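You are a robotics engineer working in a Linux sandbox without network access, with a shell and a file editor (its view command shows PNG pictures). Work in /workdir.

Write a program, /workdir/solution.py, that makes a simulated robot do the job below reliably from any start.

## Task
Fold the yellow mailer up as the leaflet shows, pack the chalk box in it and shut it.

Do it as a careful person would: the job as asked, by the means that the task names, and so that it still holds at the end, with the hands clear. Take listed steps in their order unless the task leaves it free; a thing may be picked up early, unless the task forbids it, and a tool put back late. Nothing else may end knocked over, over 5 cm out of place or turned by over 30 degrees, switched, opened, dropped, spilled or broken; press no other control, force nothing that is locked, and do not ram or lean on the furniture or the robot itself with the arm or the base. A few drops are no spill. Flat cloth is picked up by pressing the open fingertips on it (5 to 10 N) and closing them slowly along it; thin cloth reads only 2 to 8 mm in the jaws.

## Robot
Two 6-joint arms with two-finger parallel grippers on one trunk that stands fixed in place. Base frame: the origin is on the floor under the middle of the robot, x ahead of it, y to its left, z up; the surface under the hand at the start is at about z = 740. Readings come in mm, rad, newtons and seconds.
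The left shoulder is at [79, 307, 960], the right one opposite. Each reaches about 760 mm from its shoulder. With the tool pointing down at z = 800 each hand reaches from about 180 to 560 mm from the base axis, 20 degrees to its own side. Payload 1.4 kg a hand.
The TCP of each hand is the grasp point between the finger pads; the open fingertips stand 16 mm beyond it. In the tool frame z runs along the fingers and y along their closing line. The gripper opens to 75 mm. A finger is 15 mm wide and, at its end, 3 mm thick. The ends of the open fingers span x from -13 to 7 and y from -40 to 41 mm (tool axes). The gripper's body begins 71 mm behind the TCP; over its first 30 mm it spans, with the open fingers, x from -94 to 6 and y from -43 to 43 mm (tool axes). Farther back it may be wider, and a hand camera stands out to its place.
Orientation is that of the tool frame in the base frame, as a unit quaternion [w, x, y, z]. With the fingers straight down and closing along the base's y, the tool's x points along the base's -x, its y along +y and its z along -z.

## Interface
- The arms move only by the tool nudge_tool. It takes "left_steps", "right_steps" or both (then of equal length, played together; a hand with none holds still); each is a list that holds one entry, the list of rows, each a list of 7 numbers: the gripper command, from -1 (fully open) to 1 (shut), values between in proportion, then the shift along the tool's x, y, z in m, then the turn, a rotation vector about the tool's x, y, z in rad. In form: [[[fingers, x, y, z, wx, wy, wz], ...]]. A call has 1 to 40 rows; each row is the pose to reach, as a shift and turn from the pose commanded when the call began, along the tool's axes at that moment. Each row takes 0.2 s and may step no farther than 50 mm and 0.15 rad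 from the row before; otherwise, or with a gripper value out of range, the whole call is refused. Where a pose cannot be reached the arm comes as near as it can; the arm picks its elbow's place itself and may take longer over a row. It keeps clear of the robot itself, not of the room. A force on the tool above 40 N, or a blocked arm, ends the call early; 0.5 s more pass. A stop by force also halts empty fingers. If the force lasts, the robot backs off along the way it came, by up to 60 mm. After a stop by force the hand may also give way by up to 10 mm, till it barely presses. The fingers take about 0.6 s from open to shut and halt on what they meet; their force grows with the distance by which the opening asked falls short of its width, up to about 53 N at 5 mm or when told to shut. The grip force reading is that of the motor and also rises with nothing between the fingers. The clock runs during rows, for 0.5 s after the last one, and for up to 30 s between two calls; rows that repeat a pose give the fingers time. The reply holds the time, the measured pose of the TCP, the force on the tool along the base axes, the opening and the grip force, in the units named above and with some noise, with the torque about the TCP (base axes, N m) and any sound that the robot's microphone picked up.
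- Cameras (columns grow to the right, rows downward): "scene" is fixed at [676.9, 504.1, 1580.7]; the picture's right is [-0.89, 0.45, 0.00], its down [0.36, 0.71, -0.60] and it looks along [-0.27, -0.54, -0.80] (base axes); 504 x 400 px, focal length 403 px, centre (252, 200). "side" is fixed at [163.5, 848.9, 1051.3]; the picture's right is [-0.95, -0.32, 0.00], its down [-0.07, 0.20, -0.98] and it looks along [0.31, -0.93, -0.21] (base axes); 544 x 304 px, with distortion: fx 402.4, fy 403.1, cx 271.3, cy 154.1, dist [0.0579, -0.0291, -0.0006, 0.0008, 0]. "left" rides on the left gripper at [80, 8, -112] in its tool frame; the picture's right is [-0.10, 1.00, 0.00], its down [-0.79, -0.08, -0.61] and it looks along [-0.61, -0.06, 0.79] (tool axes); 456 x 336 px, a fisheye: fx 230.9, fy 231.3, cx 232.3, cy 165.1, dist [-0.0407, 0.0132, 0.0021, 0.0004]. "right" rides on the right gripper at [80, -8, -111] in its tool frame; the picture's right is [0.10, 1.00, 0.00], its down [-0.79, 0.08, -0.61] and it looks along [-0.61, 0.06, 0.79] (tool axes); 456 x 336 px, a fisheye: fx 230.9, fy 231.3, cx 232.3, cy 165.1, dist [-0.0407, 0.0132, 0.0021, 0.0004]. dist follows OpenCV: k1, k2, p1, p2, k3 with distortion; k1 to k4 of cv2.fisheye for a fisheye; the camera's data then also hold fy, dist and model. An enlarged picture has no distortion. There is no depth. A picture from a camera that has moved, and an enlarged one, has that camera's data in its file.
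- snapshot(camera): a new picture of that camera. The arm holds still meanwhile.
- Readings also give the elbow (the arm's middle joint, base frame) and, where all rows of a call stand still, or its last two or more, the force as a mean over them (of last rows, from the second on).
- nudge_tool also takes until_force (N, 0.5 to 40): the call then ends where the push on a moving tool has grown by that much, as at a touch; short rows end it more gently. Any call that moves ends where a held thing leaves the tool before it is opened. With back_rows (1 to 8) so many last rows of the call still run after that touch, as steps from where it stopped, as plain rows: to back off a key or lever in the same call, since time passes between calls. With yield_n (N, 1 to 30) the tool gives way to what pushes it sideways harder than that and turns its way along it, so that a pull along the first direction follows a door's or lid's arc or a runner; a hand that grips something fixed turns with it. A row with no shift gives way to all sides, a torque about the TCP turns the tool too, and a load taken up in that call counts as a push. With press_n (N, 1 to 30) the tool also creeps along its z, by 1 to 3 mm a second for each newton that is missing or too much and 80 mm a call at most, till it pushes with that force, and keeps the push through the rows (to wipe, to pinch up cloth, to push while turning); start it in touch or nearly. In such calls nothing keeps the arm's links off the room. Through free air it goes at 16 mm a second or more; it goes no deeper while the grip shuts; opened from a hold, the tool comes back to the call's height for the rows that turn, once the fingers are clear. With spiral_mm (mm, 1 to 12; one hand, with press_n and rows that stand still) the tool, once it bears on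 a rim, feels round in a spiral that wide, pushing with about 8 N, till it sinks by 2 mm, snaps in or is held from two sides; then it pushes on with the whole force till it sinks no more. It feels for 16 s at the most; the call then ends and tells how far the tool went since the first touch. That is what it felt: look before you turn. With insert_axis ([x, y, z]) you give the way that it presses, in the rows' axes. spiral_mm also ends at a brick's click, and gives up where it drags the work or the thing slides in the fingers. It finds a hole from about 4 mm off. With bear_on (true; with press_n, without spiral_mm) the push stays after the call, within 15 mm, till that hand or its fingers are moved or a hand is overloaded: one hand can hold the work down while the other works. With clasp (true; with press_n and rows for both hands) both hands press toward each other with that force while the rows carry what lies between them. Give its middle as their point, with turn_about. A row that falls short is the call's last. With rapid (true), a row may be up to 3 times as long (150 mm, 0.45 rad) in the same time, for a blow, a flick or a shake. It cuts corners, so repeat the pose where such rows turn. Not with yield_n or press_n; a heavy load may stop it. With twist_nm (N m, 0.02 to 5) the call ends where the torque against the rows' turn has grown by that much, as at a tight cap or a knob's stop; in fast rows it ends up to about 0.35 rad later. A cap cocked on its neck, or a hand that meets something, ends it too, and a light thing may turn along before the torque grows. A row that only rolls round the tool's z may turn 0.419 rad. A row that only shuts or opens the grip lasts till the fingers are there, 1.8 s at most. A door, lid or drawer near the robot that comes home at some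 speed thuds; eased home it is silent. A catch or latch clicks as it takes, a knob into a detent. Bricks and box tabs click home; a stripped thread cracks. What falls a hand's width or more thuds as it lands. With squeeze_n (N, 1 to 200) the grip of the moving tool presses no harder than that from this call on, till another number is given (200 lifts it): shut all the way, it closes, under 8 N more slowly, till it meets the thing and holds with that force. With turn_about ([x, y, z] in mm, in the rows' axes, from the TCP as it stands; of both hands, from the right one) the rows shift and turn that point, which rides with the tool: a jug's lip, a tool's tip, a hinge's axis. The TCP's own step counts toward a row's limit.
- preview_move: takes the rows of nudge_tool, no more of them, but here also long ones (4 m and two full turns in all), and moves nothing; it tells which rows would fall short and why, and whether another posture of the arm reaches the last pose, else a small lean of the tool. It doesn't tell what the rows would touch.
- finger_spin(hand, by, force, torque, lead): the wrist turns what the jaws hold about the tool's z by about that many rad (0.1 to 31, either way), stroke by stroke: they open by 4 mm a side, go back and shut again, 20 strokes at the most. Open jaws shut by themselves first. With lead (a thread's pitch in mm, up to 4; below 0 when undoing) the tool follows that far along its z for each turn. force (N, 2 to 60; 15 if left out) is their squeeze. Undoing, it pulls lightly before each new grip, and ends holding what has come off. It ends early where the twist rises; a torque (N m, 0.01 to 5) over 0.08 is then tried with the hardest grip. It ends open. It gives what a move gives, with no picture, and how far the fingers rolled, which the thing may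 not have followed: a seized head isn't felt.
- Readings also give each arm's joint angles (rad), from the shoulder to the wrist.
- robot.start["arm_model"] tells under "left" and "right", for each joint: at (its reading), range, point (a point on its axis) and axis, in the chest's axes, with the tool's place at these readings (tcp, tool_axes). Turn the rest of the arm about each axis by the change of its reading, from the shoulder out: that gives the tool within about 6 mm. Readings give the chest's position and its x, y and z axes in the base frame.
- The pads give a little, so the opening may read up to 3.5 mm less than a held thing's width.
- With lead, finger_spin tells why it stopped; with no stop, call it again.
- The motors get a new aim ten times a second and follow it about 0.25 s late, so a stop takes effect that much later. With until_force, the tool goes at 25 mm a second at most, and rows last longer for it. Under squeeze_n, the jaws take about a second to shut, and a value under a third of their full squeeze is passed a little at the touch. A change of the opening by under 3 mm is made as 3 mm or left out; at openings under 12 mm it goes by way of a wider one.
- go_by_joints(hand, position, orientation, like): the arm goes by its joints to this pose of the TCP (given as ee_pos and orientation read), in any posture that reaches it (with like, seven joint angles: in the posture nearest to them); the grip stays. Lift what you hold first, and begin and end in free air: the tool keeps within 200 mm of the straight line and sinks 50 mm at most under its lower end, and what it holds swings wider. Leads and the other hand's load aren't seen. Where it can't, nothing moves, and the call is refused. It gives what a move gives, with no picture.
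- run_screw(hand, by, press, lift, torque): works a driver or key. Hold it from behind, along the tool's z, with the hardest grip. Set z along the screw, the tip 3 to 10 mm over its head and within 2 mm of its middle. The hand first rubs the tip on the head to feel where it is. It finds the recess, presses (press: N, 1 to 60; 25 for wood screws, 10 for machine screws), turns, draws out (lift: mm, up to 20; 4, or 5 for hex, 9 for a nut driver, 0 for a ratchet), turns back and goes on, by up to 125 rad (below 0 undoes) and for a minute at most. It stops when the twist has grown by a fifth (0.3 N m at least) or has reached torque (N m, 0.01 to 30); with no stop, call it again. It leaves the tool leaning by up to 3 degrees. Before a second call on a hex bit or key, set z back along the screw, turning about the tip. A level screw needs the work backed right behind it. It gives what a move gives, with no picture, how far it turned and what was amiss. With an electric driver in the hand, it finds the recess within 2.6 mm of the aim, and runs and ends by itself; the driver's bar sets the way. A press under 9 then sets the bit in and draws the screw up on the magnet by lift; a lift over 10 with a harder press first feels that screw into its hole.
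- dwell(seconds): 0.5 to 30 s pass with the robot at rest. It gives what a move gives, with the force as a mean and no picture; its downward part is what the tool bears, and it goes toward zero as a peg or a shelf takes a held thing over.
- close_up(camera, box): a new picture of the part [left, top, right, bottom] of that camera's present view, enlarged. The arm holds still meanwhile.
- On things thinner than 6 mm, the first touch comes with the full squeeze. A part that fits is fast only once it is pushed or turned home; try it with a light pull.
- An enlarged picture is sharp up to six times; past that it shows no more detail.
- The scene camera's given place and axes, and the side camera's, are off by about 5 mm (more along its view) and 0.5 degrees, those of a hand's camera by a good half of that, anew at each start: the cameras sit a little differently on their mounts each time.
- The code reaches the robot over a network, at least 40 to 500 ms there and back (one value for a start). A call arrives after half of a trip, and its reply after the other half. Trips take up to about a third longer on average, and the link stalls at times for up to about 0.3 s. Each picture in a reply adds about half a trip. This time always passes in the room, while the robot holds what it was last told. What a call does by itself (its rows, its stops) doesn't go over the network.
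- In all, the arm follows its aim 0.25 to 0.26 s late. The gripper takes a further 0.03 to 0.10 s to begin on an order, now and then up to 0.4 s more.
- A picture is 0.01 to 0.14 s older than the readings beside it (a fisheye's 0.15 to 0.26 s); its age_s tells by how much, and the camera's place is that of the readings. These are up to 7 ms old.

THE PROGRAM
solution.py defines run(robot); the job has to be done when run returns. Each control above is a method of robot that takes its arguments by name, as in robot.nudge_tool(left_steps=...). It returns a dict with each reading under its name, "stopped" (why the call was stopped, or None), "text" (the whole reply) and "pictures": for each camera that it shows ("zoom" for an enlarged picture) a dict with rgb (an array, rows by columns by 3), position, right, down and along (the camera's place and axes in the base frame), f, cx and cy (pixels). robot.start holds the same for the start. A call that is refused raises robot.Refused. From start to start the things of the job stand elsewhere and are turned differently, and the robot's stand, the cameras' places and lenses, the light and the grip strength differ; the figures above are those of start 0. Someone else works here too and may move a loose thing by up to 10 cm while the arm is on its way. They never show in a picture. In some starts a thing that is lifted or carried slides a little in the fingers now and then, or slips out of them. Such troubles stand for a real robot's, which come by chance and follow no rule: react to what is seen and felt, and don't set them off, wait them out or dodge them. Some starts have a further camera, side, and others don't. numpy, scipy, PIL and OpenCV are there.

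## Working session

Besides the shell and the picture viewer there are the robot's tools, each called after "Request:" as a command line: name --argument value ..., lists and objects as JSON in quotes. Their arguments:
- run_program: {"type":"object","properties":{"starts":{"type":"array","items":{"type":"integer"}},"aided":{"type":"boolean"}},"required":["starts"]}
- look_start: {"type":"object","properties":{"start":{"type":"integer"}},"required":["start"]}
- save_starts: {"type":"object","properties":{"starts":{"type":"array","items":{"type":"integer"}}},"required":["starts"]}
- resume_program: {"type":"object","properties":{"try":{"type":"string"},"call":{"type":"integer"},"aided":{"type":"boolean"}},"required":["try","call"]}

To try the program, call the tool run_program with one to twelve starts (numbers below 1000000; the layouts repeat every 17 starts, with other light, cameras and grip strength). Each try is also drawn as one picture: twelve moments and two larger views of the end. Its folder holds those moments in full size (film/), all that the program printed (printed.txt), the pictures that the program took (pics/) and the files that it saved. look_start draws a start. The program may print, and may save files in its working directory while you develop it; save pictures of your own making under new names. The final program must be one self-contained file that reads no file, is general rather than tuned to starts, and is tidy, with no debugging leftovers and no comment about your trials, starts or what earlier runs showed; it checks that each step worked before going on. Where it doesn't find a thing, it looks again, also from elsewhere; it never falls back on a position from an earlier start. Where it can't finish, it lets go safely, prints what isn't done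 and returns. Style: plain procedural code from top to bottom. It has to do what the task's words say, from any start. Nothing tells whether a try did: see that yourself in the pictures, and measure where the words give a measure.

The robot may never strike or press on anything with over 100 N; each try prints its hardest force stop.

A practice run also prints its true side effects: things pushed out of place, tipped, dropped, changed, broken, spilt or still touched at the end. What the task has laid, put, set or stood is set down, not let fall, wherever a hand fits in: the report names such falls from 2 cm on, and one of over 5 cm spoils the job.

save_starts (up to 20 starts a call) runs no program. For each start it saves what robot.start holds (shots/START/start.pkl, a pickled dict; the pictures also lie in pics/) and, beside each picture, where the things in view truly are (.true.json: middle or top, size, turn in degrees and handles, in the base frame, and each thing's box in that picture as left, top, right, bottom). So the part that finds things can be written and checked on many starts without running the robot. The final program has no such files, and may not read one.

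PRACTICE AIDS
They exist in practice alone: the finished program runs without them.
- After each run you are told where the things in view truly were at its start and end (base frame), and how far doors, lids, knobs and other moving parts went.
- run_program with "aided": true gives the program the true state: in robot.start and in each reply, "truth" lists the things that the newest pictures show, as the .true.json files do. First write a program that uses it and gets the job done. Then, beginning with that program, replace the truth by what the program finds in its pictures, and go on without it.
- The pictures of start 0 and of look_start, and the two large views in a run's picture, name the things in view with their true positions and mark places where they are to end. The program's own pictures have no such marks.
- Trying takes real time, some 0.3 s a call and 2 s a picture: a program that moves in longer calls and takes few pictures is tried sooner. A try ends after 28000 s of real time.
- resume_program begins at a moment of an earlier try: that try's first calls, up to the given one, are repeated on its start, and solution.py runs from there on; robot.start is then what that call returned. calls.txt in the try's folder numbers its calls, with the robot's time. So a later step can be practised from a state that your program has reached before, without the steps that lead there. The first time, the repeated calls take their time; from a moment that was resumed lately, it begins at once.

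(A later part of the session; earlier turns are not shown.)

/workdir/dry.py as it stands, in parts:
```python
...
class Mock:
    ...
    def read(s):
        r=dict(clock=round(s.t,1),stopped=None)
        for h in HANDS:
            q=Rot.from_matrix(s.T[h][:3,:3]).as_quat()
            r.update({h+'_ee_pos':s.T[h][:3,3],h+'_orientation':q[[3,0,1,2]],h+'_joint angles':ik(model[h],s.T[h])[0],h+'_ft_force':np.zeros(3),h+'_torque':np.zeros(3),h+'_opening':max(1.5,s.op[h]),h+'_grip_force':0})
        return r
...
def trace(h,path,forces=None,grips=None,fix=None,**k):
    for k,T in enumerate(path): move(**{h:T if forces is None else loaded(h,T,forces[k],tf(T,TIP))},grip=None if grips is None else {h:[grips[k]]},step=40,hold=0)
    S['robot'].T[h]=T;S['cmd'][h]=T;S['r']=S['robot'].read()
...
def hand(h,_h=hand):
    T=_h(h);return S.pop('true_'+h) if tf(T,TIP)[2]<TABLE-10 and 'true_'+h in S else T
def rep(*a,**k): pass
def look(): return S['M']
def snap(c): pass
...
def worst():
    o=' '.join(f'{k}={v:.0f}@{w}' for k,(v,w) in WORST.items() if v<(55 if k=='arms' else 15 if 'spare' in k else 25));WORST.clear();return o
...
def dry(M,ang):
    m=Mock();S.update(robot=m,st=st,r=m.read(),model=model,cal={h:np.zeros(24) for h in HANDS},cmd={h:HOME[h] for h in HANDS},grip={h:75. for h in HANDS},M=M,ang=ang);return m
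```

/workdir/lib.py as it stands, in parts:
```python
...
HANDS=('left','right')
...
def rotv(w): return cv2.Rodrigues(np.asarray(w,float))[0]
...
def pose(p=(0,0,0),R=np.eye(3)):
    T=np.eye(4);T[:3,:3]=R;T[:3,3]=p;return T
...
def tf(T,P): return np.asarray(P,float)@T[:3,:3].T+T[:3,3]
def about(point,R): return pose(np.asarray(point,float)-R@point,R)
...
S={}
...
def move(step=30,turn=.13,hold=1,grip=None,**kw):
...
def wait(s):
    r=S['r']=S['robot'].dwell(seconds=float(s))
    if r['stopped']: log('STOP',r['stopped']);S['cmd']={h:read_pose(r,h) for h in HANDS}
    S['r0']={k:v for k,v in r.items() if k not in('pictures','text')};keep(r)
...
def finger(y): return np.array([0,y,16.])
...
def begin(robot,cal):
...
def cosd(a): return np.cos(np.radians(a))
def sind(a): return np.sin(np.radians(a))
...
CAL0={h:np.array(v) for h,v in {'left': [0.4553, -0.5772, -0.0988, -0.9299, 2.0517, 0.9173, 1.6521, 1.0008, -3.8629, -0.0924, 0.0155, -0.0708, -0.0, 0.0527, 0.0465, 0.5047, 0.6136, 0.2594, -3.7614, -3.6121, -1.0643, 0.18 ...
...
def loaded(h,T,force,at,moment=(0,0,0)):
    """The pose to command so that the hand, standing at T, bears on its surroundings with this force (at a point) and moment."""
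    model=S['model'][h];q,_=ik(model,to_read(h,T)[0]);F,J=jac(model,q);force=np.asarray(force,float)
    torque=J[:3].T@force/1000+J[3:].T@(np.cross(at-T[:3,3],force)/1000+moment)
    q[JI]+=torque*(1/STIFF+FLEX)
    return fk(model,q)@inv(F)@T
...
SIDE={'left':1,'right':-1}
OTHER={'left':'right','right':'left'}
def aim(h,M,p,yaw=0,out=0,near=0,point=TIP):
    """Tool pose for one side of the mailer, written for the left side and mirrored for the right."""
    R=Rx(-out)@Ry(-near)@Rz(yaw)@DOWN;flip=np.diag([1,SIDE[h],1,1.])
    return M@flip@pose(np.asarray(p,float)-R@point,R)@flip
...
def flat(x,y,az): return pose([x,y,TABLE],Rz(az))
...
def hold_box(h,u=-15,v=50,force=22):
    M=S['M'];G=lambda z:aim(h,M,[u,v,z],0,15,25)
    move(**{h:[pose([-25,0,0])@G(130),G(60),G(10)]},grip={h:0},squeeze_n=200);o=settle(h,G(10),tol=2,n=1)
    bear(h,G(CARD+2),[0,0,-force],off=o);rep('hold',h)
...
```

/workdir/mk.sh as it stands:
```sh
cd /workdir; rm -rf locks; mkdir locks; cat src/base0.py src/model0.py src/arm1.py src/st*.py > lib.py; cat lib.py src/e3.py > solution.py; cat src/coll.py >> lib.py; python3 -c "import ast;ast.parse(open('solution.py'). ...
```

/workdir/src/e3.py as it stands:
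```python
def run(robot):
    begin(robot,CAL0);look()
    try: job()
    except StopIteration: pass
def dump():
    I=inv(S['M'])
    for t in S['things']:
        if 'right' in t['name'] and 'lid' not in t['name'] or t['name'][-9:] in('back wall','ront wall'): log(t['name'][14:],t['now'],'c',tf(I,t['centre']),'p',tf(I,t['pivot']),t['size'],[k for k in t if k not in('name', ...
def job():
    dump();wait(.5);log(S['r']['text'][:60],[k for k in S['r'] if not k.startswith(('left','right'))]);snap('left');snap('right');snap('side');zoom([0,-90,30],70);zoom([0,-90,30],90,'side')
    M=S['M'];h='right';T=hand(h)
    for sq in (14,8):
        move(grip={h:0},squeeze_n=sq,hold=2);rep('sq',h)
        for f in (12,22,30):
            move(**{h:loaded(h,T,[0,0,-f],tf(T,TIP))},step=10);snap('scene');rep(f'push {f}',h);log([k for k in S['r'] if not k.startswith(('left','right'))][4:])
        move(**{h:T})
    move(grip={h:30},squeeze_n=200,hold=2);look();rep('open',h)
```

```bash
cd /workdir && cat src/st1.py src/st2.py src/st3.py; cat lg2.sh lg.sh
```

```text
def azim(M): return np.degrees(np.arctan2(M[1,0],M[0,0]))
def flat(x,y,az): return pose([x,y,TABLE],Rz(az))
def on_card(p,margin=11):
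    ring=np.array(p)+margin*np.array([[cosd(a),sind(a)] for a in range(0,360,45)])
    return all(any(cv2.pointPolygonTest(q['outline'].astype('f4'),(float(u),float(v)),True)>-1.5 for q in PANELS.values()) for u,v in ring)
def slide_blank(goal):
    M=S['M'];mid=azim(mix(M,goal,.5));lean={'left':90,'right':-90};P={}
    for h in HANDS:
        way=np.array([cosd(lean[h]-mid),sind(lean[h]-mid)]);P[h]=next(way*r for r in range(150,60,-5) if on_card(way*r))
    spot=lambda h,M:tf(M,[*P[h],CARD])
    at=lambda h,p:tool(np.eye(4),p,0,10,lean[h])
    move(**{h:[at(h,spot(h,M)+[0,0,z]) for z in (90,10)] for h in HANDS},grip={h:0 for h in HANDS},hold=0)
    move(**{h:loaded(h,at(h,spot(h,M)),[0,0,-7],spot(h,M)) for h in HANDS},step=8);rep('press',*HANDS)
    path={h:[] for h in HANDS}
    for t in steps(0,1,1/8):
        for h in HANDS:
            p=spot(h,mix(M,goal,t));d=unit(p-spot(h,mix(M,goal,t-.02)));path[h].append(loaded(h,at(h,p),3.5*d+[0,0,-7],p))
    move(**path,step=14);rep('slid',*HANDS,M=goal)
    move(**{h:[pose([0,0,z])@hand(h) for z in (6,90)] for h in HANDS},hold=0)
def bring_blank(goal):
    n=int(abs(azim(goal)-azim(S['M']))/52)+1
    for k in range(n):
        slide_blank(mix(S['M'],goal,1/(n-k)));look()
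def nip(h,E,reach,name,roll=33,yaw=-90,down=26,squeeze=9,stiff=1):
    """E: frame on the hinge, x pointing inward; reach: distance of the free edge"""
    a=S['ang'].get(name,0);op=74;d=op-reach*cosd(a)-5.5;s=1 if yaw<0 else -1;w=op/2
    G=lambda z,t:tool(E,[d,0,z],yaw,t,0,finger(s*w))
    def L(t,N,k):
        T=G(CARD,t);return loaded(h,o@T,E[:3,:3]@[N*max(t,0)/130,0,-N],tf(T,finger(s*w*k)),E[:3,1]*.006*stiff*max(t,0))
    move(**{h:[G(90,0),G(10+52*sind(a),0)]},grip={h:op},squeeze_n=200);o=settle(h,G(10+52*sind(a),0),finger(s*w),(1,1,0))
    move(**{h:[L(-1.2,0,0)]},step=5,hold=1);rep('down',h,M=E)
    move(**{h:[L(-1.2,8,0)]},step=5,hold=1);rep('touch',h,M=E)
    move(grip={h:op-6},hold=2);rep('seat',h,M=E);w-=3;d-=3
    move(**{h:L(-1.2,down,.1)},step=10);rep('press',h,M=E)
    move(grip={h:0},squeeze_n=squeeze);rep('shut',h,M=E);w1=S['r'][h+'_opening']/2;d-=w-w1;w=w1
    for t0,t1 in ((-1.2,roll*.6),(roll*.6,roll)):
        move(**{h:[L(t,down,1) for t in steps(t0,t1,4)]},hold=0,turn=.149);rep('roll',h,M=E)
        ok=S['r'][h+'_opening']>2*w-15
        if not ok: break
    if ok: wait(3);ok=S['r'][h+'_opening']>2*w-15;rep('held',h,M=E)
    move(**{h:[L(roll/2,down,1),L(roll/2,0,1)] if ok else pose([0,0,3])@hand(h)},hold=0)
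    move(grip={h:op},squeeze_n=200,**{h:pose([0,0,8])@hand(h)},hold=2)
    move(**{h:pose([0,0,70])@hand(h)},hold=0)
def lift_edge(h,F,reach,name,**kw):
    for _ in range(3):
        nip(h,S['M']@F,reach,name,**kw);look();rep('nipped')
        if S['ang'][name]+S['ang'].get(name.replace('inner wall','wall top'),0)*('inner' in name)>12: return
    need(0,'nip')
def spring(angle,rest): return .007*(angle-max(rest,.55*(angle-11)))
def side_nip(h,side):
    s=SIDE[side];lift_edge(h,pose([0,152.6*s,0],Rz(-90*s)),48.6,side+' inner wall',yaw=90*s,roll=42,stiff=.3,down=22,squeeze=8)
def bear(h,T,force,at=None,off=np.eye(4)):
    at=tf(T,TIP) if at is None else at;force=np.asarray(force,float)
    move(**{h:[off@loaded(h,T,force*2/np.linalg.norm(force),at)]},step=6,hold=1)
    move(**{h:[off@loaded(h,T,force*k,at) for k in (.15,.3,1)]},step=12)
def polar(r,a): return np.array([r*cosd(a),0,r*sind(a)])
def outside(h,E,p,lean): return tool(E,p,-90*SIDE[h],lean,0)
def wall_frame(h,v): return S['M']@pose([56*SIDE[h],v,0],Rz(90-90*SIDE[h]))
def press_down(h,E,x,lean,force,z=CARD+.7):
    at=lambda z:outside(h,E,[x,0,z],lean)
    move(**{h:[aloft(h,at(100),120),at(70),at(9)]},grip={h:0},squeeze_n=200);o=settle(h,at(9),tol=1.5,n=1)
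    bear(h,at(z),[0,0,-force],off=o);rep('hold',h)
def lift_off(h):
    T=hand(h);back=pose([0,0,5])@T@pose([0,0,-75]);move(**{h:[pose([0,0,5])@T,back,aloft(h,back,130)]},hold=0)
def swing_wall(h,E,a0,a1,rest,fix=None,tag=None):
    A=steps(a0,a1,13);normal=lambda a:polar(1,a+90)
    path=[outside(h,E,polar(41,a)-3*normal(a),np.interp(a,[25,45,120,150],[57,62,38,22])) for a in A]
    return trace(h,path,[E[:3,:3]@normal(a)*max(0,spring(a,rest))/.045 for a in A],fix=fix,tag=tag,E=E)
def front_wall(goal=156):
    press_down('left',wall_frame('left',40),-48,30,23);look()
    E=wall_frame('right',-35);a=S['ang']['front wall'];G=lambda x,z:outside('right',E,[x,0,z],55)
    move(right=[aloft('right',G(80,0),120),G(75,50),G(62,6)],grip=dict(right=0),squeeze_n=200)
    fix=trace('right',[G(62,6),G(50,6),G(39,7)],tag='under',E=E)
    fix=swing_wall('right',E,a-4,goal,a,fix,'front');wait(15);rep('held',*HANDS)
    swing_wall('right',E,goal,70,88);lift_off('right');lift_off('left');park('left');look();rep('front wall')
def back_wall(goal=156):
    press_down('right',wall_frame('right',-25),-50,22,23);look()
    E=wall_frame('left',20);edge=161.6+45.9*cosd(S['ang']['tuck flap']);G=lambda p,lean:outside('left',E,p,lean)
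    move(left=[aloft('left',G([edge+20,0,0],55),120),G([edge+20,0,50],55),G([edge+12,0,5],55)],grip=dict(left=0),squeeze_n=200)
    move(left=G([edge-10,0,4],55),step=10,hold=0)
    flap=S['ang']['tuck flap'];spot=lambda b:G(polar(52,b)+polar(109.7,1.6*b)+polar(30,1.75*b+flap)-polar(3,1.75*b+flap+90),np.interp(b,[0,20],[56,62]))
    move(left=[spot(b) for b in steps(0,30,5)],step=25,hold=0);snap('scene');rep('lift',*HANDS,M=E)
    move(left=[spot(b) for b in steps(30,64,5)],step=25);wait(3);snap('scene');rep('lifted',*HANDS,M=E)
    move(left=[spot(b) for b in steps(64,22,7)]+[G([130,0,60],64)],step=30,hold=0);snap('scene');rep('rest',*HANDS,M=E)
    move(left=[G([75,0,24],64),G([42,0,16],63)],step=15);snap('scene');rep('in',*HANDS,M=E)
    fix=trace('left',[G([38,0,16],63)],tag='in',E=E)
    fix=swing_wall('left',E,28,122,30,fix,'back');fix=swing_wall('left',E,122,52,62)
    T=hand('right');move(right=[pose([0,0,5])@T,pose(S['M'][:3,:3]@[-14,0,70])@T],hold=0)
    move(right=pose(S['M'][:3,:3]@[-70,0,25])@hand('right'),hold=0);look();press_down('right',wall_frame('right',0),7,52,15,1.5);look();E=wall_frame('left',10)
    fix=swing_wall('left',E,52,goal,62,fix,'back');wait(15);rep('held',*HANDS)
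    swing_wall('left',E,goal,70,88);lift_off('left');lift_off('right');look();rep('back wall')
def nip_ends():
    park('right');lift_edge('left',pose([-56,40,0]),51.2,'front wall')
    lift_edge('left',pose([217.6,0,0],Rz(180)),45.9,'tuck flap',yaw=90,roll=30)
def carry_box(h,goal):
    F=pose([-56,40*SIDE[h],0]);G=lambda M,z:tool(M@F,[0,0,z],-90*SIDE[h])
    M=S["M"];travel(h,G(M,75),235,grip={h:34},squeeze_n=200);move(**{h:G(M,26)},step=15)
    move(grip={h:0},hold=2);rep('pinch',h);need(S['r'][h+'_opening']>.6,'carry')
    move(**{h:[G(mix(M,goal,t),26) for t in steps(0,1,.1)]},step=15);settle(h,G(goal,26),n=1);S['M']=goal
    move(grip={h:34},hold=2);move(**{h:G(goal,130)},hold=0)
def hold_box(h,u=-15,v=50,force=22):
    M=S['M'];G=lambda z:aim(h,M,[u,v,z],0,15,25)
    move(**{h:[pose([-25,0,0])@G(130),G(60),G(10)]},grip={h:0},squeeze_n=200);o=settle(h,G(10),tol=2,n=1)
    bear(h,G(CARD+2),[0,0,-force],off=o);rep('hold',h)
def let_box_go(h):
    T=hand(h);move(**{h:[pose([0,0,4])@T,pose([-12,0,50])@T,pose([-30,0,130])@T]},hold=0)
def ear_pose(h,end,a,s=38,z=11):
    w=-1 if end=='front' else 1
    if end=='front': lean=np.interp(a,[0,90,155],[72,76,84]),20,np.interp(a,[0,90,155],[24,6,-5]);lead=np.interp(a,[0,90,155],[4,6,4.5])
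    else: lean=np.interp(a,[0,90,155],[55,68,72]),np.interp(a,[0,90,155],[30,27,22]),np.interp(a,[0,50,90,155],[6,12,22,36]);lead=np.interp(a,[0,90,155],[6,6,4])
    p=[w*(56-s*sind(a)+lead*cosd(a)),93.3+s*cosd(a)+lead*sind(a),z]
    return aim(h,S['M'],p,*lean),S['M'][:3,:3]@[-w*cosd(a),-SIDE[h]*sind(a),0]
def fold_ear(h,end,goal=155,seconds=8):
    name=f'{h} {end} ear';a0=S['ang'].get(name,0);T=ear_pose(h,end,a0-18)[0];away=S['M'][:3,:3]@[0,SIDE[h],0]
    move(**{h:[aloft(h,pose(away*60)@T,110),pose(away*35+[0,0,20])@T,T]},grip={h:0},squeeze_n=200)
    fix=trace(h,[ear_pose(h,end,a)[0] for a in steps(a0-18,goal,22)],limit=14);look();rep('ear',h,OTHER[h])
    wait(seconds)
    move(**{h:[ear_pose(h,end,a)[0] for a in steps(goal,62,10)]},hold=0);T=ear_pose(h,end,62)[0]
    move(**{h:[pose(away*25+[0,0,10])@T,aloft(h,pose(away*70)@T,110)]},hold=0);look();rep(name)
def ears(h):
    hold_box(OTHER[h]);look()
    for end in ('back','front'): fold_ear(h,end)
    let_box_go(OTHER[h])
sh /workdir/lg.sh $1 | grep -v -E "^[0-9.]+ (down|touch|seat|press|shut|around|free|roll) \|" | sed -E 's/ my-?[0-9.]+//g; s/ op0.0 g[0-9]+//g; s/\.[0-9]?([] ])/\1/g; s/  +/ /g; s/\[ /[/g; s/ \| *$//'
cd /workdir; n=$(ls runs|tail -1|cut -c1-3); for d in runs/${n}_*; do echo $d; cut -c1-190 $d/log.txt | tail -n ${1:-200}; done; date
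```

```bash
cd /workdir && sed -i "s/,t\['size'\],\[k for k in t if k not in('name','now','centre','pivot','size')\]\[:12\] if 'inner' in t\['name'\] else '')/,{k:v for k,v in t.items() if k not in('name','now','centre','pivot')} if 'inner' in t['name'] else '')/" src/e3.py && sh mk.sh
```

```text
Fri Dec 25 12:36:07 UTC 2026
```

Request:
resume_program --try "runs/038_start0" --call 322 --aided true

```text
start 0: the program ran to its end; ended at 529 s after 25 calls; force stops 0; side effects: present right side is still touched; present right inner is still touched; picture: runs/040_start0/film.png
truly, at the start (base frame, mm): yellow mailer middle [360.0, -37.0, 741.0], turned -73.0 degrees; chalk box middle [449.0, -312.0, 752.0], turned -96.0 degrees; yellow mailer inside top [363.0, -36.0, 742.0], turned -73.0 degrees; yellow mailer right front ear middle [318.0, -173.0, 741.0], turned to -0.0 degrees (shut 90.0, open 0.0); bed knob middle [284.0, 565.0, 753.0], turned 90.0 degrees; yellow mailer right inner wall middle [413.0, -207.0, 741.0], turned to 0.0 degrees (shut 90.0, open 0.0); yellow mailer right wall top middle [404.0, -180.0, 741.0], turned to 0.0 degrees (shut 90.0, open 0.0); yellow mailer right outer wall middle [396.0, -153.0, 741.0], turned to 0.0 degrees (shut 90.0, open 0.0); bed knob middle [324.0, 615.0, 753.0], turned 90.0 degrees; yellow mailer front wall middle [282.0, -61.0, 741.0], turned to 0.0 degrees (shut 90.0, open 0.0); tennis ball middle [537.0, 387.0, 773.0], turned 82.0 degrees; yellow mailer right back ear middle [471.0, -125.0, 741.0], turned to 0.0 degrees (shut 90.0, open 0.0); crown board middle [474.0, 575.0, 744.0], turned -89.0 degrees; shelf divider middle [314.0, 690.0, 767.0], turned -85.0 degrees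; yellow mailer back wall middle [438.0, -12.0, 741.0], turned to -0.0 degrees (shut 90.0, open 0.0); yellow mailer left inner wall middle [307.0, 133.0, 741.0], turned to 0.0 degrees (shut 90.0, open 0.0)
truly, at the end (base frame, mm): yellow mailer middle [410.0, -14.0, 741.0], turned -85.0 degrees; chalk box middle [450.0, -290.0, 752.0], turned -96.0 degrees; yellow mailer right front ear middle [383.0, -110.0, 768.0], turned to 89.3 degrees (shut 90.0, open 0.0); yellow mailer right inner wall middle [417.0, -95.0, 774.0], turned to 104.1 degrees (shut 90.0, open 0.0); yellow mailer right outer wall middle [418.0, -110.0, 767.0], turned to 88.5 degrees (shut 90.0, open 0.0); yellow mailer left front ear middle [366.0, 81.0, 768.0], turned to 78.3 degrees (shut 90.0, open 0.0); yellow mailer right wall top middle [418.0, -108.0, 795.0], turned to 49.4 degrees (shut 90.0, open 0.0); yellow mailer left back ear middle [436.0, 84.0, 768.0], turned to 87.3 degrees (shut 90.0, open 0.0); yellow mailer left outer wall middle [399.0, 108.0, 741.0], turned to 0.7 degrees (shut 90.0, open 0.0); yellow mailer right back ear middle [453.0, -104.0, 769.0], turned to 89.3 degrees (shut 90.0, open 0.0); yellow mailer left wall top middle [396.0, 136.0, 742.0], turned to 0.1 degrees (shut 90.0, open 0.0); yellow mailer front wall middle [351.0, -19.0, 767.0], turned to 83.2 degrees (shut 90.0, open 0.0); yellow mailer back wall middle [469.0, -8.0, 767.0], turned to 82.9 degrees (shut 90.0, open 0.0); yellow mailer left inner wall middle [394.0, 161.0, 753.0], turned to 25.0 degrees (shut 90.0, open 0.0); yellow mailer left lid wing middle [469.0, 99.0, 849.0], turned to 0.3 degrees (shut 90.0, open 0.0); yellow mailer right lid wing middle [488.0, -114.0, 849.0], turned to 0.2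 degrees (shut 90.0, open 0.0)
truly, parts that move: yellow mailer right front ear turns from 90 (shut) to 0 (open) degrees: -0 at the start, -0 to 90 on the way, 89.3 at the end; yellow mailer right inner wall turns from 90 (shut) to 0 (open) degrees: 0 at the start, 0 to 127.1 on the way, 104.1 at the end; yellow mailer right wall top turns from 90 (shut) to 0 (open) degrees: 0 at the start, 0 to 66.7 on the way, 49.4 at the end; yellow mailer right outer wall turns from 90 (shut) to 0 (open) degrees: 0 at the start, 0 to 90.5 on the way, 88.5 at the end; yellow mailer front wall turns from 90 (shut) to 0 (open) degrees: 0 at the start, 0 to 83.2 on the way, 83.2 at the end; yellow mailer right back ear turns from 90 (shut) to 0 (open) degrees: 0 at the start, 0 to 90 on the way, 89.3 at the end; yellow mailer back wall turns from 90 (shut) to 0 (open) degrees: -0 at the start, -0 to 83 on the way, 82.9 at the end; yellow mailer left inner wall turns from 90 (shut) to 0 (open) degrees: 0 at the start, 0 to 25.1 on the way, 25 at the end
```

```bash
cd /workdir && cat runs/040_start0/log.txt | cut -c1-400; ls runs/040_start0/pics
```

```text
resumed /workdir/runs/038_start0/hist.pkl
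right front ear 89.9 c [-35.1 -93.   29. ] p [-59.1 -93.5  27. ] 
right inner wall 127.1 c [ -0.1 -91.8  31. ] p [ -0.1 -91.8  56. ] {'handles': [[419.0, -94.0, 753.0]], 'moves': 'turns', 'axis': [-1.0, -0.02, 0.0], 'shut_open': [90.0, 0.0]}
right outer wall 90.5 c [ -0.1 -95.8  27. ] p [ -0.1 -95.8   1. ] 
right wall top 52.4 c [ -0.1 -92.8  55. ] p [ -0.1 -94.8  53. ] 
right back ear 89.9 c [ 35.9 -93.6  29. ] p [ 59.9 -93.2  27. ] 
front wall 81.8 c [-60.   -0.5  27. ] p [-56.   -0.5   1. ] 
back wall 81.8 c [60.  -0.1 27. ] p [56.  -0.1  1. ] 
clock: 507.0
left_ee_pos: [395.6, 57.7, 758.5]
left_orientat ['stopped', 'text', 'clock', 'chest position', 'chest axes', 'truth', 'pictures']
509.7 sq | R[-20.4 -92.4  18.4] p-24 F[-1  0  0] my-0.0 op5.7 g16 | riw=126 rwt=54
511.9 push 12 | R[-21.3 -91.6  17.4] p-24 F[ 0  0 13] my-0.1 op5.7 g16 | 
['chest axes', 'truth', 'pictures']
514.0 push 22 | R[-21.6 -91.1  16.3] p-24 F[ 1  1 22] my-0.1 op5.7 g17 | riw=124 rwt=55
['chest axes', 'truth', 'pictures']
515.8 push 30 | R[-30.3 -92.9   2.6] p-22 F[ 3  2 23] my-0.2 op5.9 g16 | bw=83 fw=83 riw=113 rwt=67 | M[-6.9 -2.8] 0 t0
['chest axes', 'truth', 'pictures']
519.1 sq | R[-27.6 -96.2  10.6] p-22 F[-1  1 -2] my0.1 op6.2 g11 | low=2 | M[-6.1 -3.7] 1 t2
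521.4 push 12 | R[-34.  -97.5   5.3] p-21 F[3 2 7] my0.0 op6.2 g10 | low=0 riw=115 rwt=65 | M[-13.1  -6.3] 0 t0
['chest axes', 'truth', 'pictures']
523.4 push 22 | R[-38.1 -97.3   1.9] p-21 F[ 2  1 15] my-0.1 op6.2 g10 |  | M[-13.9  -6.5] 0 t0
['chest axes', 'truth', 'pictures']
525.3 push 30 | R[-37.8 -96.3   1. ] p-21 F[ 4  2 24] my-0.1 op6.2 g10 |  | M[-14.   -6.7] 0 t0
['chest axes', 'truth', 'pictures']
528.7 open | R[-23.3 -82.1  12. ] p-23 F[ 1  0 -1] my0.0 op30.2 g1 | lfe=78 riw=104 row=88 rwt=49
373_scene.json
373_scene.png
375_left.json
375_left.png
376_right.json
376_right.png
377_side.json
377_side.png
378_zoom.json
378_zoom.png
379_zoom.json
379_zoom.png
382_scene.json
382_scene.png
384_scene.json
384_scene.png
386_scene.json
386_scene.png
390_scene.json
390_scene.png
392_scene.json
392_scene.png
394_scene.json
394_scene.png
397_scene.json
397_scene.png
```

```bash
cd /workdir && cat mont.py; python3 - <<'E'
from PIL import Image
fs=['378_zoom','379_zoom','375_left','376_right']
ims=[Image.open(f'runs/040_start0/pics/{f}.png').convert('RGB') for f in fs]
print([i.size for i in ims])
W=Image.new('RGB',(1400,1000))
for k,i in enumerate(ims):
    i=i.resize((700,int(700*i.size[1]/i.size[0])),Image.LANCZOS);W.paste(i,((k%2)*700,(k//2)*500))
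W.save('pics/m.png')
E
```

```text
import sys
from PIL import Image, ImageDraw
def mont(files,out,cols=3,scale=1.0,label=True):
    ims=[Image.open(f).convert('RGB') for f in files]
    if scale!=1: ims=[i.resize((int(i.width*scale),int(i.height*scale)),Image.LANCZOS) for i in ims]
    w=max(i.width for i in ims);h=max(i.height for i in ims)
    rows=(len(ims)+cols-1)//cols
    W=Image.new('RGB',(w*min(cols,len(ims)),h*rows))
    for k,i in enumerate(ims):
        if label: ImageDraw.Draw(i).text((3,3),files[k].split('/')[-1],fill=(255,0,255))
        W.paste(i,((k%cols)*w,(k//cols)*h))
    W.save(out)
if __name__=='__main__':
    mont(sys.argv[4:],sys.argv[1],int(sys.argv[2]),float(sys.argv[3]))
[(504, 400), (544, 307), (456, 336), (456, 336)]
```

View /workdir/pics/m.png

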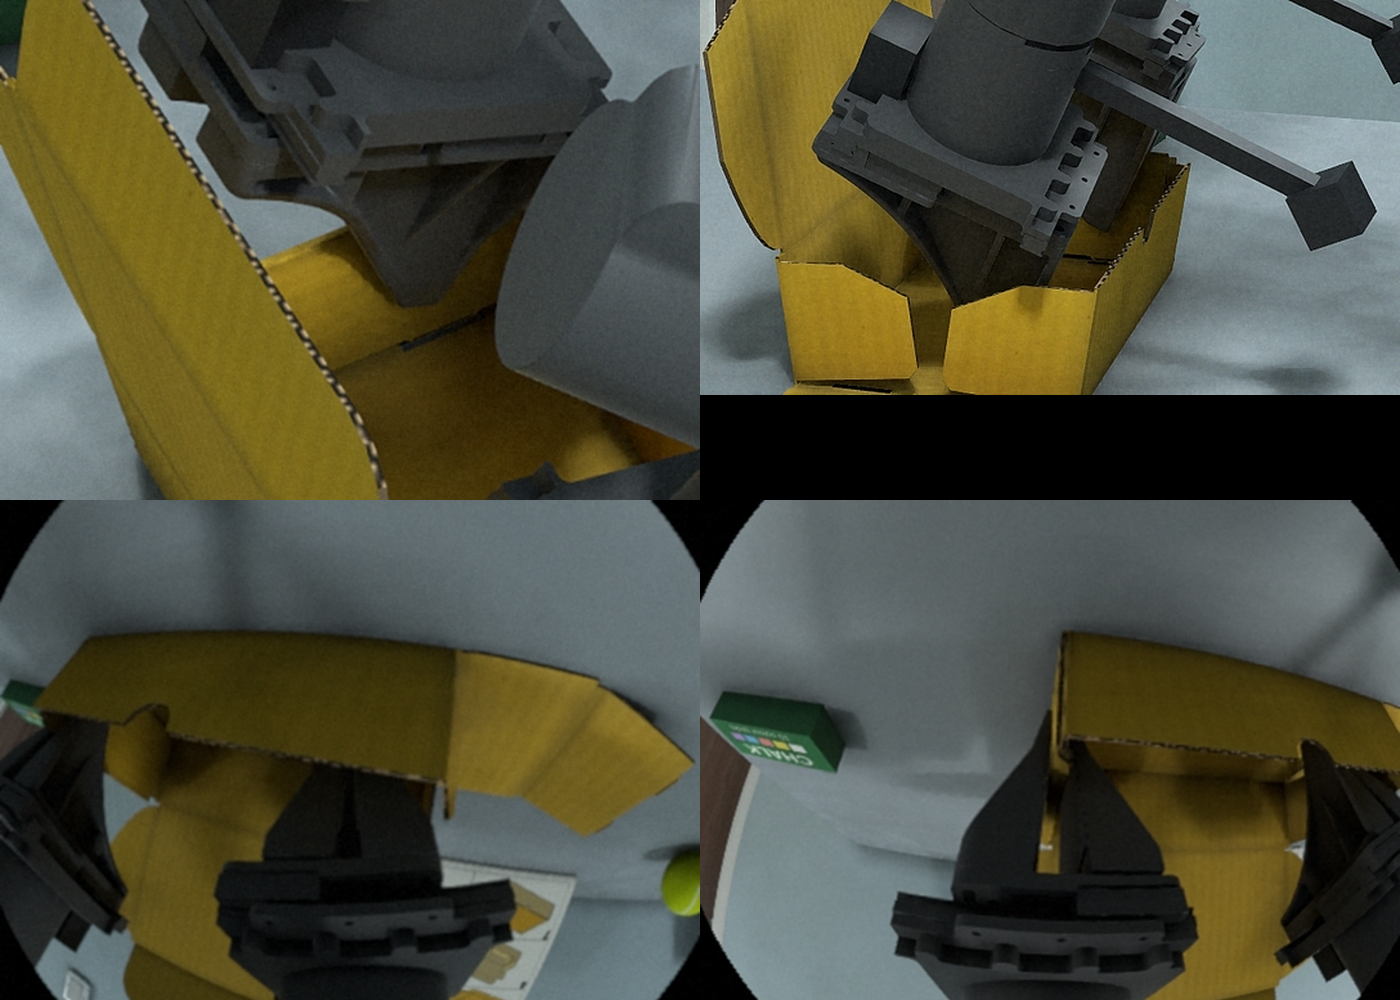

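```bash
cd /workdir && grep -n -E "outer|open|roll e|down e|close|pinched|side" runs/038_start0/log.txt | tail -32 | cut -c1-200; cat runs/040_start0/calls.txt | tail -30 | cut -c1-220
```

```text
38:477.8 outer e[1.8 2.2 8. ] fix[1. 2. 6.] | R[ -21.8 -119.4   28. ] p-9 F[ 2 -1 -3] my0.0 op0.0 g39 | riw=26 row=52
39:479.1 outer e[-0.3 -1.1  0.1] fix[1. 1. 6.] | R[ -19.7 -107.5   39.8] p-19 F[ 3 -1 -2] my0.0 op0.0 g38 | row=74
40:480.4 outer e[-0.1 -1.7 -2.1] fix[ 1. -0.  4.] | R[-19.9 -97.6  44. ] p-30 F[ 3 -2 -3] my0.0 op0.0 g39 | rbe=89 row=88
41:481.6 open e[ 1.1 -2.2 -1.6] fix[ 2. -2.  3.] | R[-21.1 -93.5  53.6] p-29 F[ 1 -1 -1] my-0.0 op21.1 g0 | row=90 rwt=2
42:482.9 open e[ 1.7 -0.3 -1.1] fix[ 3. -2.  2.] | R[-21.7 -92.2  63.1] p-30 F[ 1 -1 -2] my-0.0 op42.4 g0 | riw=28 row=86
43:484.2 roll e[ 0.6 -1.4 -3.7] fix[ 3. -3. -0.] | R[-20.6 -85.6  63.9] p-29 F[2 0 0] my0.1 op42.4 g0 | rbe=91 riw=33 row=91 rwt=4
44:485.4 roll e[-0.5 -2.  -2.3] fix[ 3. -5. -2.] | R[-19.5 -81.4  59.9] p-30 F[ 2 -1 -4] my-0.1 op42.4 g0 | rbe=98 rfe=100 riw=44 row=92 rwt=10
45:486.8 roll e[-0.4 -3.  -2. ] fix[ 3. -7. -3.] | R[-19.6 -77.5  56.3] p-30 F[ 3 -1 -2] my0.0 op42.4 g0 | rbe=104 rfe=108 riw=55 row=93 rwt=13
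46:488.1 roll e[-1.3 -4.  -1.8] fix[ 2. -9. -5.] | R[-18.7 -74.3  52.4] p-28 F[ 0 -1 -2] my0.0 op42.4 g0 | rbe=107 rfe=111 riw=69
47:489.3 roll e[-3.  -4.4 -2.9] fix[ -0. -12.  -7.] | R[-17.  -72.6  49.3] p-26 F[-2 -2  3] my0.0 op42.4 g0 | rbe=106 rfe=109 riw=80
48:490.6 roll e[-3.7 -3.8 -0.6] fix[ -3. -15.  -7.] | R[-16.3 -72.7  42.6] p-26 F[-2 -3  3] my0.1 op42.4 g0 | rbe=102 rfe=104 riw=97 rwt=12
49:491.8 down e[-3.4 -3.2 -1.1] fix[ -5. -17.  -8.] | R[-16.6 -72.8  35.1] p-26 F[-2 -1  1] my-0.0 op42.4 g0 | bw=79 rbe=96 rfe=97 riw=109 row=92 rwt=11
50:493.1 down e[-1.7 -1.6 -1.5] fix[ -6. -18.  -9.] | R[-18.3 -74.4  27.5] p-25 F[-3 -3  2] my0.0 op42.4 g1 | rbe=92 rfe=92 riw=118 rwt=10
51:494.7 down e[-1.4 -0.3  1.4] fix[ -7. -19.  -8.] | R[-18.6 -75.7  18.6] p-25 F[ 0 -1  2] my-0.0 op42.4 g0 | rbe=89 rfe=90 riw=124 row=89 rwt=7
52:496.6 close e[-1.8 -3.2  1.2] fix[ -8. -19.  -7.] | R[-18.2 -76.3  18.8] p-26 F[ 4  4 -2] my0.1 op34.8 g0 | riw=129 row=90 rwt=14
54:498.2 close e[-1.  -0.3  2.6] fix[ -9. -20.  -5.] | R[-19.  -83.2  17.4] p-25 F[ 1  0 -1] my0.0 op24.3 g2 | rwt=26
56:500.9 close e[4.9 9.9 2.8] fix[ -5. -13.  -3.] | R[-24.9 -97.4  17.2] p-23 F[ 0 -1  1] my0.0 op16.5 g2 | bw=81 lfe=80 riw=126 rwt=38 | M[-6.1 -9.4] 1 t0
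57:502.8 close e[6.4 8.9 2.6] fix[-1. -6. -1.] | R[-26.4 -99.4  17.4] p-24 F[-4 -2  1] my-0.0 op13.2 g1 | riw=124 rwt=44 | M[-5.9 -8. ] 1 t0
59:503.8 close e[4.3 5.1 2. ] fix[ 2. -3.  0.] | R[-24.3 -98.1  18. ] p-24 F[-2 -1  0] my-0.0 op7.8 g3 | rwt=52 | M[-5.1 -5.6] 1 t0
60:505.6 pinched | L[-12.6  53.9   6.2] p-25 F[ 0 -1  0] my-0.0 op0.0 g37 | R[-20.2 -92.5  18.1] p-24 F[0 0 1] my0.1 op5.1 g53 | riw=127
61:508.7 right side | lfe=69 rfe=89 riw=74 row=53 rwt=26
318 502.8 s nudge_tool
319 502.9 s snapshot
320 503.8 s nudge_tool
321 503.9 s snapshot
322 505.6 s nudge_tool
323 505.7 s snapshot
324 507.0 s dwell
325 507.1 s snapshot
326 507.3 s snapshot
327 507.4 s snapshot
328 507.7 s close_up
329 507.9 s close_up
330 509.7 s nudge_tool
331 511.9 s nudge_tool
332 512.0 s snapshot
333 514.0 s nudge_tool
334 514.1 s snapshot
335 515.8 s nudge_tool
336 516.0 s snapshot
337 517.9 s nudge_tool
338 519.1 s nudge_tool
339 521.4 s nudge_tool
340 521.5 s snapshot
341 523.4 s nudge_tool
342 523.6 s snapshot
343 525.3 s nudge_tool
344 525.4 s snapshot
345 527.3 s nudge_tool
346 528.7 s nudge_tool
347 528.8 s snapshot
```

```bash
cd /workdir && grep -E " (48[0-4]\.[0-9]) s" runs/038_start0/calls.txt; cat dry.py; cat src/coll.py; cat d2.py
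```

```text
288 480.4 s nudge_tool
289 480.5 s snapshot
290 481.6 s nudge_tool
291 481.7 s snapshot
292 482.9 s nudge_tool
293 483.0 s snapshot
294 484.2 s nudge_tool
295 484.3 s snapshot
exec(open('lib.py').read())
import sys
st=pickle.load(open('shots/0/start.pkl','rb'));model=st['arm_model']
GP={}
def cloud(h,T,op):
    k=(h,int(op/8))
    if k not in GP: P=gripper_pts(h,op,5);GP[k]=P[::3]
    q,sp=ik(model[h],T);_,ax,pt=fk(model[h],q,True);W=tf(T,[-44,0,-166.4]);o=unit(pt[4]-W)
    return np.vstack([tf(T,GP[k]),_cyl(W+o*20,W+o*80,31,14),_cyl(pt[3]-ax[3]*35,pt[3]+ax[3]*35,32,14),_cyl(pt[3],W+o*50,25,14)]),sp
def body(A):
    a=A[np.abs(A[:,1])<250];return np.hypot(np.maximum(a[:,0]-140,0),np.maximum(np.maximum(820-a[:,2],a[:,2]-860),0)).min()-15 if len(a) else 99
WORST={}
class Mock:
    def __init__(s): s.T={h:HOME[h].copy() for h in HANDS};s.op={h:75. for h in HANDS};s.t=0;s.n=0;s.cards=False;s.skip=();s.A={};s.quiet=False
    def read(s):
        r=dict(clock=round(s.t,1),stopped=None)
        for h in HANDS:
            q=Rot.from_matrix(s.T[h][:3,:3]).as_quat()
            r.update({h+'_ee_pos':s.T[h][:3,3],h+'_orientation':q[[3,0,1,2]],h+'_joint angles':ik(model[h],s.T[h])[0],h+'_ft_force':np.zeros(3),h+'_torque':np.zeros(3),h+'_opening':max(1.5,s.op[h]),h+'_grip_force':0})
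        return r
    def nudge_tool(s,**kw):
        T0={h:s.T[h].copy() for h in HANDS};R={h:kw[h+'_steps'][0] for h in HANDS if h+'_steps' in kw};n=len(list(R.values())[0]);w={}
        def low(k,v): w[k]=min(w.get(k,1e9),v)
        for i in range(n):
            for h in R: x=R[h][i];s.T[h]=T0[h]@pose(np.array(x[1:4])*1000,rotv(x[4:]));s.op[h]=(1-x[0])*37.5
            if i%2 and i<n-1: continue
            for h in R:
                if s.cards: sp,d=room(model,h,s.T[h],s.op[h],S['M'],{SHORT(k):v for k,v in S['ang'].items()},s.skip,4)
                else: s.A[h],sp=cloud(h,s.T[h],s.op[h]);d=dict(body=body(s.A[h]),far=(600-s.A[h][:,0]+(s.A[h][:,2]-TABLE)*.3).min())
                low(h[0]+'spare',sp*100)
                for k,v in d.items(): low(h[0]+':'+k,v)
            if not s.cards and len(s.A)==2: low('arms',cKDTree(s.A['left']).query(s.A['right'],distance_upper_bound=80)[0].min())
        s.t+=n*.2+.7;s.n+=1
        bad={k:round(v) for k,v in w.items() if v<(50 if k=='arms' else 8 if 'spare' in k else -99 if 'table' in k else 10 if 'body' in k else 3)}
        f=sys._getframe(2)
        while f.f_code.co_name in('trace','bear','settle'): f=f.f_back
        for k,v in w.items(): WORST[k]=min(WORST.get(k,(1e9,'')),(v,f'{f.f_code.co_name}:{f.f_lineno}'))
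        if bad and not s.quiet: print(f'{f.f_code.co_name}:{f.f_lineno}',bad)
        return s.read()
    def dwell(s,seconds): s.t+=seconds;return s.read()
def SHORT(k): return 'flap' if k=='tuck flap' else k.replace('lid wing','wing').replace('wall top','top').replace(' wall','')
def keep(r): pass
def trace(h,path,forces=None,grips=None,fix=None,**k):
    for k,T in enumerate(path): move(**{h:T if forces is None else loaded(h,T,forces[k],tf(T,TIP))},grip=None if grips is None else {h:[grips[k]]},step=40,hold=0)
    S['robot'].T[h]=T;S['cmd'][h]=T;S['r']=S['robot'].read()
def bear(h,T,force,at=None,off=None,_b=bear):
    _b(h,T,force,at);S['true_'+h]=T
def hand(h,_h=hand):
    T=_h(h);return S.pop('true_'+h) if tf(T,TIP)[2]<TABLE-10 and 'true_'+h in S else T
def rep(*a,**k): pass
def look(): return S['M']
def snap(c): pass
def log(*a): pass
def worst():
    o=' '.join(f'{k}={v:.0f}@{w}' for k,(v,w) in WORST.items() if v<(55 if k=='arms' else 15 if 'spare' in k else 25));WORST.clear();return o
def need(ok,what):
    pass
def dry(M,ang):
    m=Mock();S.update(robot=m,st=st,r=m.read(),model=model,cal={h:np.zeros(24) for h in HANDS},cmd={h:HOME[h] for h in HANDS},grip={h:75. for h in HANDS},M=M,ang=ang);return m
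from scipy.spatial import cKDTree
def _box(x,y,z,s=5.):
    g=[np.linspace(a,b,max(2,int((b-a)/s)+1)) for a,b in (x,y,z)];P=np.stack(np.meshgrid(*g),-1).reshape(-1,3)
    return P[np.any([np.isclose(P[:,i],v) for i,r in enumerate((x,y,z)) for v in r],0)]
def _cyl(a,b,r,s=6.):
    a=np.array(a,float);b=np.array(b,float);d=unit(b-a);e=unit(np.cross(d,[.3,.5,.8]));f=np.cross(d,e);t=np.linspace(0,6.28,int(6.28*r/s)+2)
    ring=np.outer(np.cos(t),e)+np.outer(np.sin(t),f)
    return np.vstack([p+r*ring for p in np.linspace(a,b,int(np.linalg.norm(b-a)/s)+2)]+[p+k*r*ring for p in (a,b) for k in (.3,.65)])
def finger_pts(op,s=2.):
    out=[]
    for z in np.arange(16,-59,-s):
        x0=np.interp(-z,[-16,0,20,33,42,50],[-6,-20,-38,-55,-72,-97]);th=np.interp(-z,[-16,0,12,20,40,50],[2.5,4.5,6.5,10,18,22])
        for x in np.linspace(x0,5.5,int((5.5-x0)/(s*1.5))+2):
            for sg in (1,-1): out+=[(x,sg*op/2,z),(x,sg*(op/2+th),z)]
    return np.array(out)
def gripper_pts(h,op,s=2.):
    y=8 if h=='left' else -8;w=max(43,op/2+24)
    return np.vstack([finger_pts(op,s),_box((-100,6),(-w,w),(-72,-58)),_box((-92,-2),(-42,42),(-84,-72)),_cyl((-44,0,-84),(-44,0,-195),29),_box((-95,-72),(-15,15),(-108,-84)),_box((-16,75),(y-6,y+6),(-127,-118)),_cyl((87,y-13,-120),(87,y+13,-120),15)])
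def arm_pts(model,h,T,op,s=2.):
    q,sp=ik(model,T);_,ax,pt=fk(model,q,True);W=tf(T,[-44,0,-166.4]);o=unit(pt[4]-W)
    return np.vstack([tf(T,gripper_pts(h,op,s)),_cyl(W+o*20,W+o*80,31),_cyl(pt[3]-ax[3]*35,pt[3]+ax[3]*35,32),_cyl(pt[3],W+o*50,25),_cyl(pt[2],pt[3],34,9)]),q,sp
def clearance(model,TL,opL,TR,opR):
    A,ql,sl=arm_pts(model['left'],'left',TL,opL,4);B,qr,sr=arm_pts(model['right'],'right',TR,opR,4)
    d,i=cKDTree(A).query(B);k=d.argmin()
    return d[k],tf(inv(TL),A[i[k]]),tf(inv(TR),B[k]),sl,sr,min(A[:,2].min(),B[:,2].min())-TABLE
def panel_cloud(n,s=2.):
    p=PANELS[n]
    if 'cloud' not in p:
        o=p['outline'];g=np.stack(np.meshgrid(np.arange(o[:,0].min(),o[:,0].max()+.1,s),np.arange(o[:,1].min(),o[:,1].max()+.1,s)),-1).reshape(-1,2)
        g=g[[cv2.pointPolygonTest(o.astype('f4'),(float(a),float(b)),False)>=0 for a,b in g]];p['cloud']=cKDTree(lift(np.vstack([g,outline_samples(o,2)[0]]),.8))
    return p['cloud']
def room(model,h,T,op,M,ang,skip=(),s=2.5):
    A,q,sp=arm_pts(model[h],h,T,op,s);F=panel_frames(M,ang);near=np.vstack([A[:1],A[np.linalg.norm(A-M[:3,3],axis=1)<300]])
    d={n:panel_cloud(n).query(tf(inv(F[n]),near),distance_upper_bound=25)[0].min()-.8 for n in PANELS if n not in skip}
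    a=A[np.abs(A[:,1])<250];d['body']=np.hypot(np.maximum(a[:,0]-140,0),np.maximum(np.maximum(820-a[:,2],a[:,2]-860),0)).min()-15 if len(a) else 99
    d['table']=A[:,2].min()-TABLE
    return sp,d
def show(model,h,T,op,M,ang,skip=(),lim=12,other=None):
    sp,d=room(model,h,T,op,M,ang,skip);o=f"sp{sp:.2f} "+' '.join(f"{n.replace(' ','_')}:{v:.0f}" for n,v in d.items() if v<lim)
    if other is not None: o+=' arms:%.0f'%(clearance(model,T,op,other,0) if h=='left' else clearance(model,other,0,T,op))[0]
    return o
exec(open('dry.py').read())
for xc,yc in ((370,45),):
  for az in (80,90,100):
    print(xc,yc,az)
    m=dry(flat(xc,yc,az),{'tuck flap':21,'front wall':21});m.quiet=True
    for f in (back_wall,): f();print('  ',f.__name__,worst())
```

```bash
cd /workdir
cat > src/e3.py <<'E'
def run(robot):
    begin(robot,CAL0);look()
    try: job()
    except StopIteration: pass
def job(h='right'):
    M=S['M'];a=OTHER[h];inward=M[:3,:3]@[0,-SIDE[h],0];down=np.array([0,0,-1.])
    G=lambda v,z,out,near=15,op=36:aim(h,M,[-15,v,z],0,out,near,finger(op/2))
    fix=trace(h,[G(97.5,z,l) for z,l in ((40,62),(32,60),(25,60),(20,60))],[inward*2]*4,[36]*4,tag='over');fix[2]=0
    T=G(97.5,17.5,60);ridge=tf(M,[-15,93*SIDE[h],56])
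    def press(N,side=2): move(**{h:pose(fix[:3])@about(ridge,rotv(fix[3:]))@loaded(h,T,inward*side+down*N,ridge)},step=8)
    press(8);snap('scene');rep('ridge',*HANDS)
    A=lambda v,z,out=42:aim(a,M,[-5,v,z],0,out,25)
    arc=lambda b:A(-91.3+38*cosd(b)+4*sind(b),55-38*sind(b)+4*cosd(b))
    move(**{a:[pose([0,0,6])@hand(a),A(20,45,30),A(-48,56)]},step=15)
    f2=trace(a,[arc(b) for b in (25,45,65,80,90)],tag='sweep',limit=16)
    for N in (16,24,30,34):
        press(N);snap('scene');rep(f'press {N}',*HANDS)
    trace(a,[arc(96)],fix=f2,tag='more',limit=25);wait(5);snap('scene');rep('waited',*HANDS);zoom([0,-90,30],70);snap(a)
    press(0,0);snap('scene');rep('eased',*HANDS)
    move(**{a:A(-40,40)},step=10);move(**{h:pose(-inward*30+[0,0,15])@hand(h)},step=10);look();rep('free',*HANDS)
E
sh mk.sh; cat > d2.py <<'E'
exec(open('dry.py').read());exec(open('src/e3.py').read())
def zoom(*a): pass
M=flat(420,0,0);m=dry(M,{});m.quiet=True
hold_box('left');move(right=aim('right',M,[-20,99,42],0,72,10,finger(21)));worst()
m.quiet=False;job();print(worst())
E
python3 d2.py
```

```text
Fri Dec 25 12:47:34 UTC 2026Traceback (most recent call last):
  File "/workdir/d2.py", line 5, in <module>
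    m.quiet=False;job();print(worst())
                  ~~~^^
  File "<string>", line 8, in job
TypeError: 'NoneType' object does not support item assignment
```

Request:
resume_program --try "runs/038_start0" --call 292 --aided true

```text
start 0: the program ran to its end; ended at 526 s after 41 calls; force stops 0; side effects: present right side is still touched; present right inner is still touched; present left front ear is still touched; present left back ear is still touched; picture: runs/041_start0/film.png
truly, at the start (base frame, mm): yellow mailer middle [360.0, -37.0, 741.0], turned -73.0 degrees; chalk box middle [449.0, -312.0, 752.0], turned -96.0 degrees; yellow mailer inside top [363.0, -36.0, 742.0], turned -73.0 degrees; yellow mailer right front ear middle [318.0, -173.0, 741.0], turned to -0.0 degrees (shut 90.0, open 0.0); bed knob middle [284.0, 565.0, 753.0], turned 90.0 degrees; yellow mailer right inner wall middle [413.0, -207.0, 741.0], turned to 0.0 degrees (shut 90.0, open 0.0); yellow mailer right wall top middle [404.0, -180.0, 741.0], turned to 0.0 degrees (shut 90.0, open 0.0); yellow mailer right outer wall middle [396.0, -153.0, 741.0], turned to 0.0 degrees (shut 90.0, open 0.0); bed knob middle [324.0, 615.0, 753.0], turned 90.0 degrees; yellow mailer front wall middle [282.0, -61.0, 741.0], turned to 0.0 degrees (shut 90.0, open 0.0); tennis ball middle [537.0, 387.0, 773.0], turned 82.0 degrees; yellow mailer right back ear middle [471.0, -125.0, 741.0], turned to 0.0 degrees (shut 90.0, open 0.0); crown board middle [474.0, 575.0, 744.0], turned -89.0 degrees; shelf divider middle [314.0, 690.0, 767.0], turned -85.0 degrees; yellow mailer back wall middle [438.0, -12.0, 741.0], turned to -0.0 degrees (shut 90.0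, open 0.0); yellow mailer left inner wall middle [307.0, 133.0, 741.0], turned to 0.0 degrees (shut 90.0, open 0.0)
truly, at the end (base frame, mm): yellow mailer middle [404.0, -40.0, 771.0], turned -83.0 degrees; chalk box middle [450.0, -290.0, 752.0], turned -96.0 degrees; yellow mailer inside top [408.0, -40.0, 771.0], turned -83.0 degrees; yellow mailer right front ear middle [387.0, -142.0, 786.0], turned to 89.1 degrees (shut 90.0, open 0.0); yellow mailer right outer wall middle [421.0, -139.0, 777.0], turned to 87.8 degrees (shut 90.0, open 0.0); yellow mailer right inner wall middle [421.0, -122.0, 791.0], turned to 104.8 degrees (shut 90.0, open 0.0); yellow mailer right wall top middle [427.0, -143.0, 804.0], turned to 34.5 degrees (shut 90.0, open 0.0); yellow mailer right back ear middle [455.0, -131.0, 772.0], turned to 89.1 degrees (shut 90.0, open 0.0); yellow mailer back wall middle [468.0, -35.0, 784.0], turned to 81.7 degrees (shut 90.0, open 0.0); yellow mailer front wall middle [352.0, -54.0, 807.0], turned to 81.7 degrees (shut 90.0, open 0.0); yellow mailer left front ear middle [363.0, 48.0, 824.0], turned to 69.9 degrees (shut 90.0, open 0.0); yellow mailer left back ear middle [438.0, 69.0, 810.0], turned to 46.8 degrees (shut 90.0, open 0.0); yellow mailer left outer wall middle [390.0, 79.0, 795.0], turned to -0.1 degrees (shut 90.0, open 0.0); yellow mailer lid middle [497.0, -47.0, 859.0], turned to -0.1 degrees (shut 90.0, open 0.0); yellow mailer right lid wing middle [510.0, -151.0, 840.0], turned to 0.2 degrees (shut 90.0, open 0.0); yellow mailer left wall top middle [387.0, 106.0, 800.0], turned to 0.1 degrees (shut 90.0, open 0.0)
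truly, parts that move: yellow mailer right front ear turns from 90 (shut) to 0 (open) degrees: -0 at the start, -11.9 to 152.5 on the way, 89.1 at the end; yellow mailer right inner wall turns from 90 (shut) to 0 (open) degrees: 0 at the start, 0 to 130.5 on the way, 104.8 at the end; yellow mailer right wall top turns from 90 (shut) to 0 (open) degrees: 0 at the start, -0.2 to 58.6 on the way, 34.5 at the end; yellow mailer right outer wall turns from 90 (shut) to 0 (open) degrees: 0 at the start, 0 to 92.1 on the way, 87.8 at the end; yellow mailer front wall turns from 90 (shut) to 0 (open) degrees: 0 at the start, 0 to 90.3 on the way, 81.7 at the end; yellow mailer right back ear turns from 90 (shut) to 0 (open) degrees: 0 at the start, -7.4 to 146.9 on the way, 89.1 at the end; yellow mailer back wall turns from 90 (shut) to 0 (open) degrees: -0 at the start, -0 to 144.1 on the way, 81.7 at the end; yellow mailer left inner wall turns from 90 (shut) to 0 (open) degrees: 0 at the start, 0 to 25.3 on the way, 25.1 at the end
```

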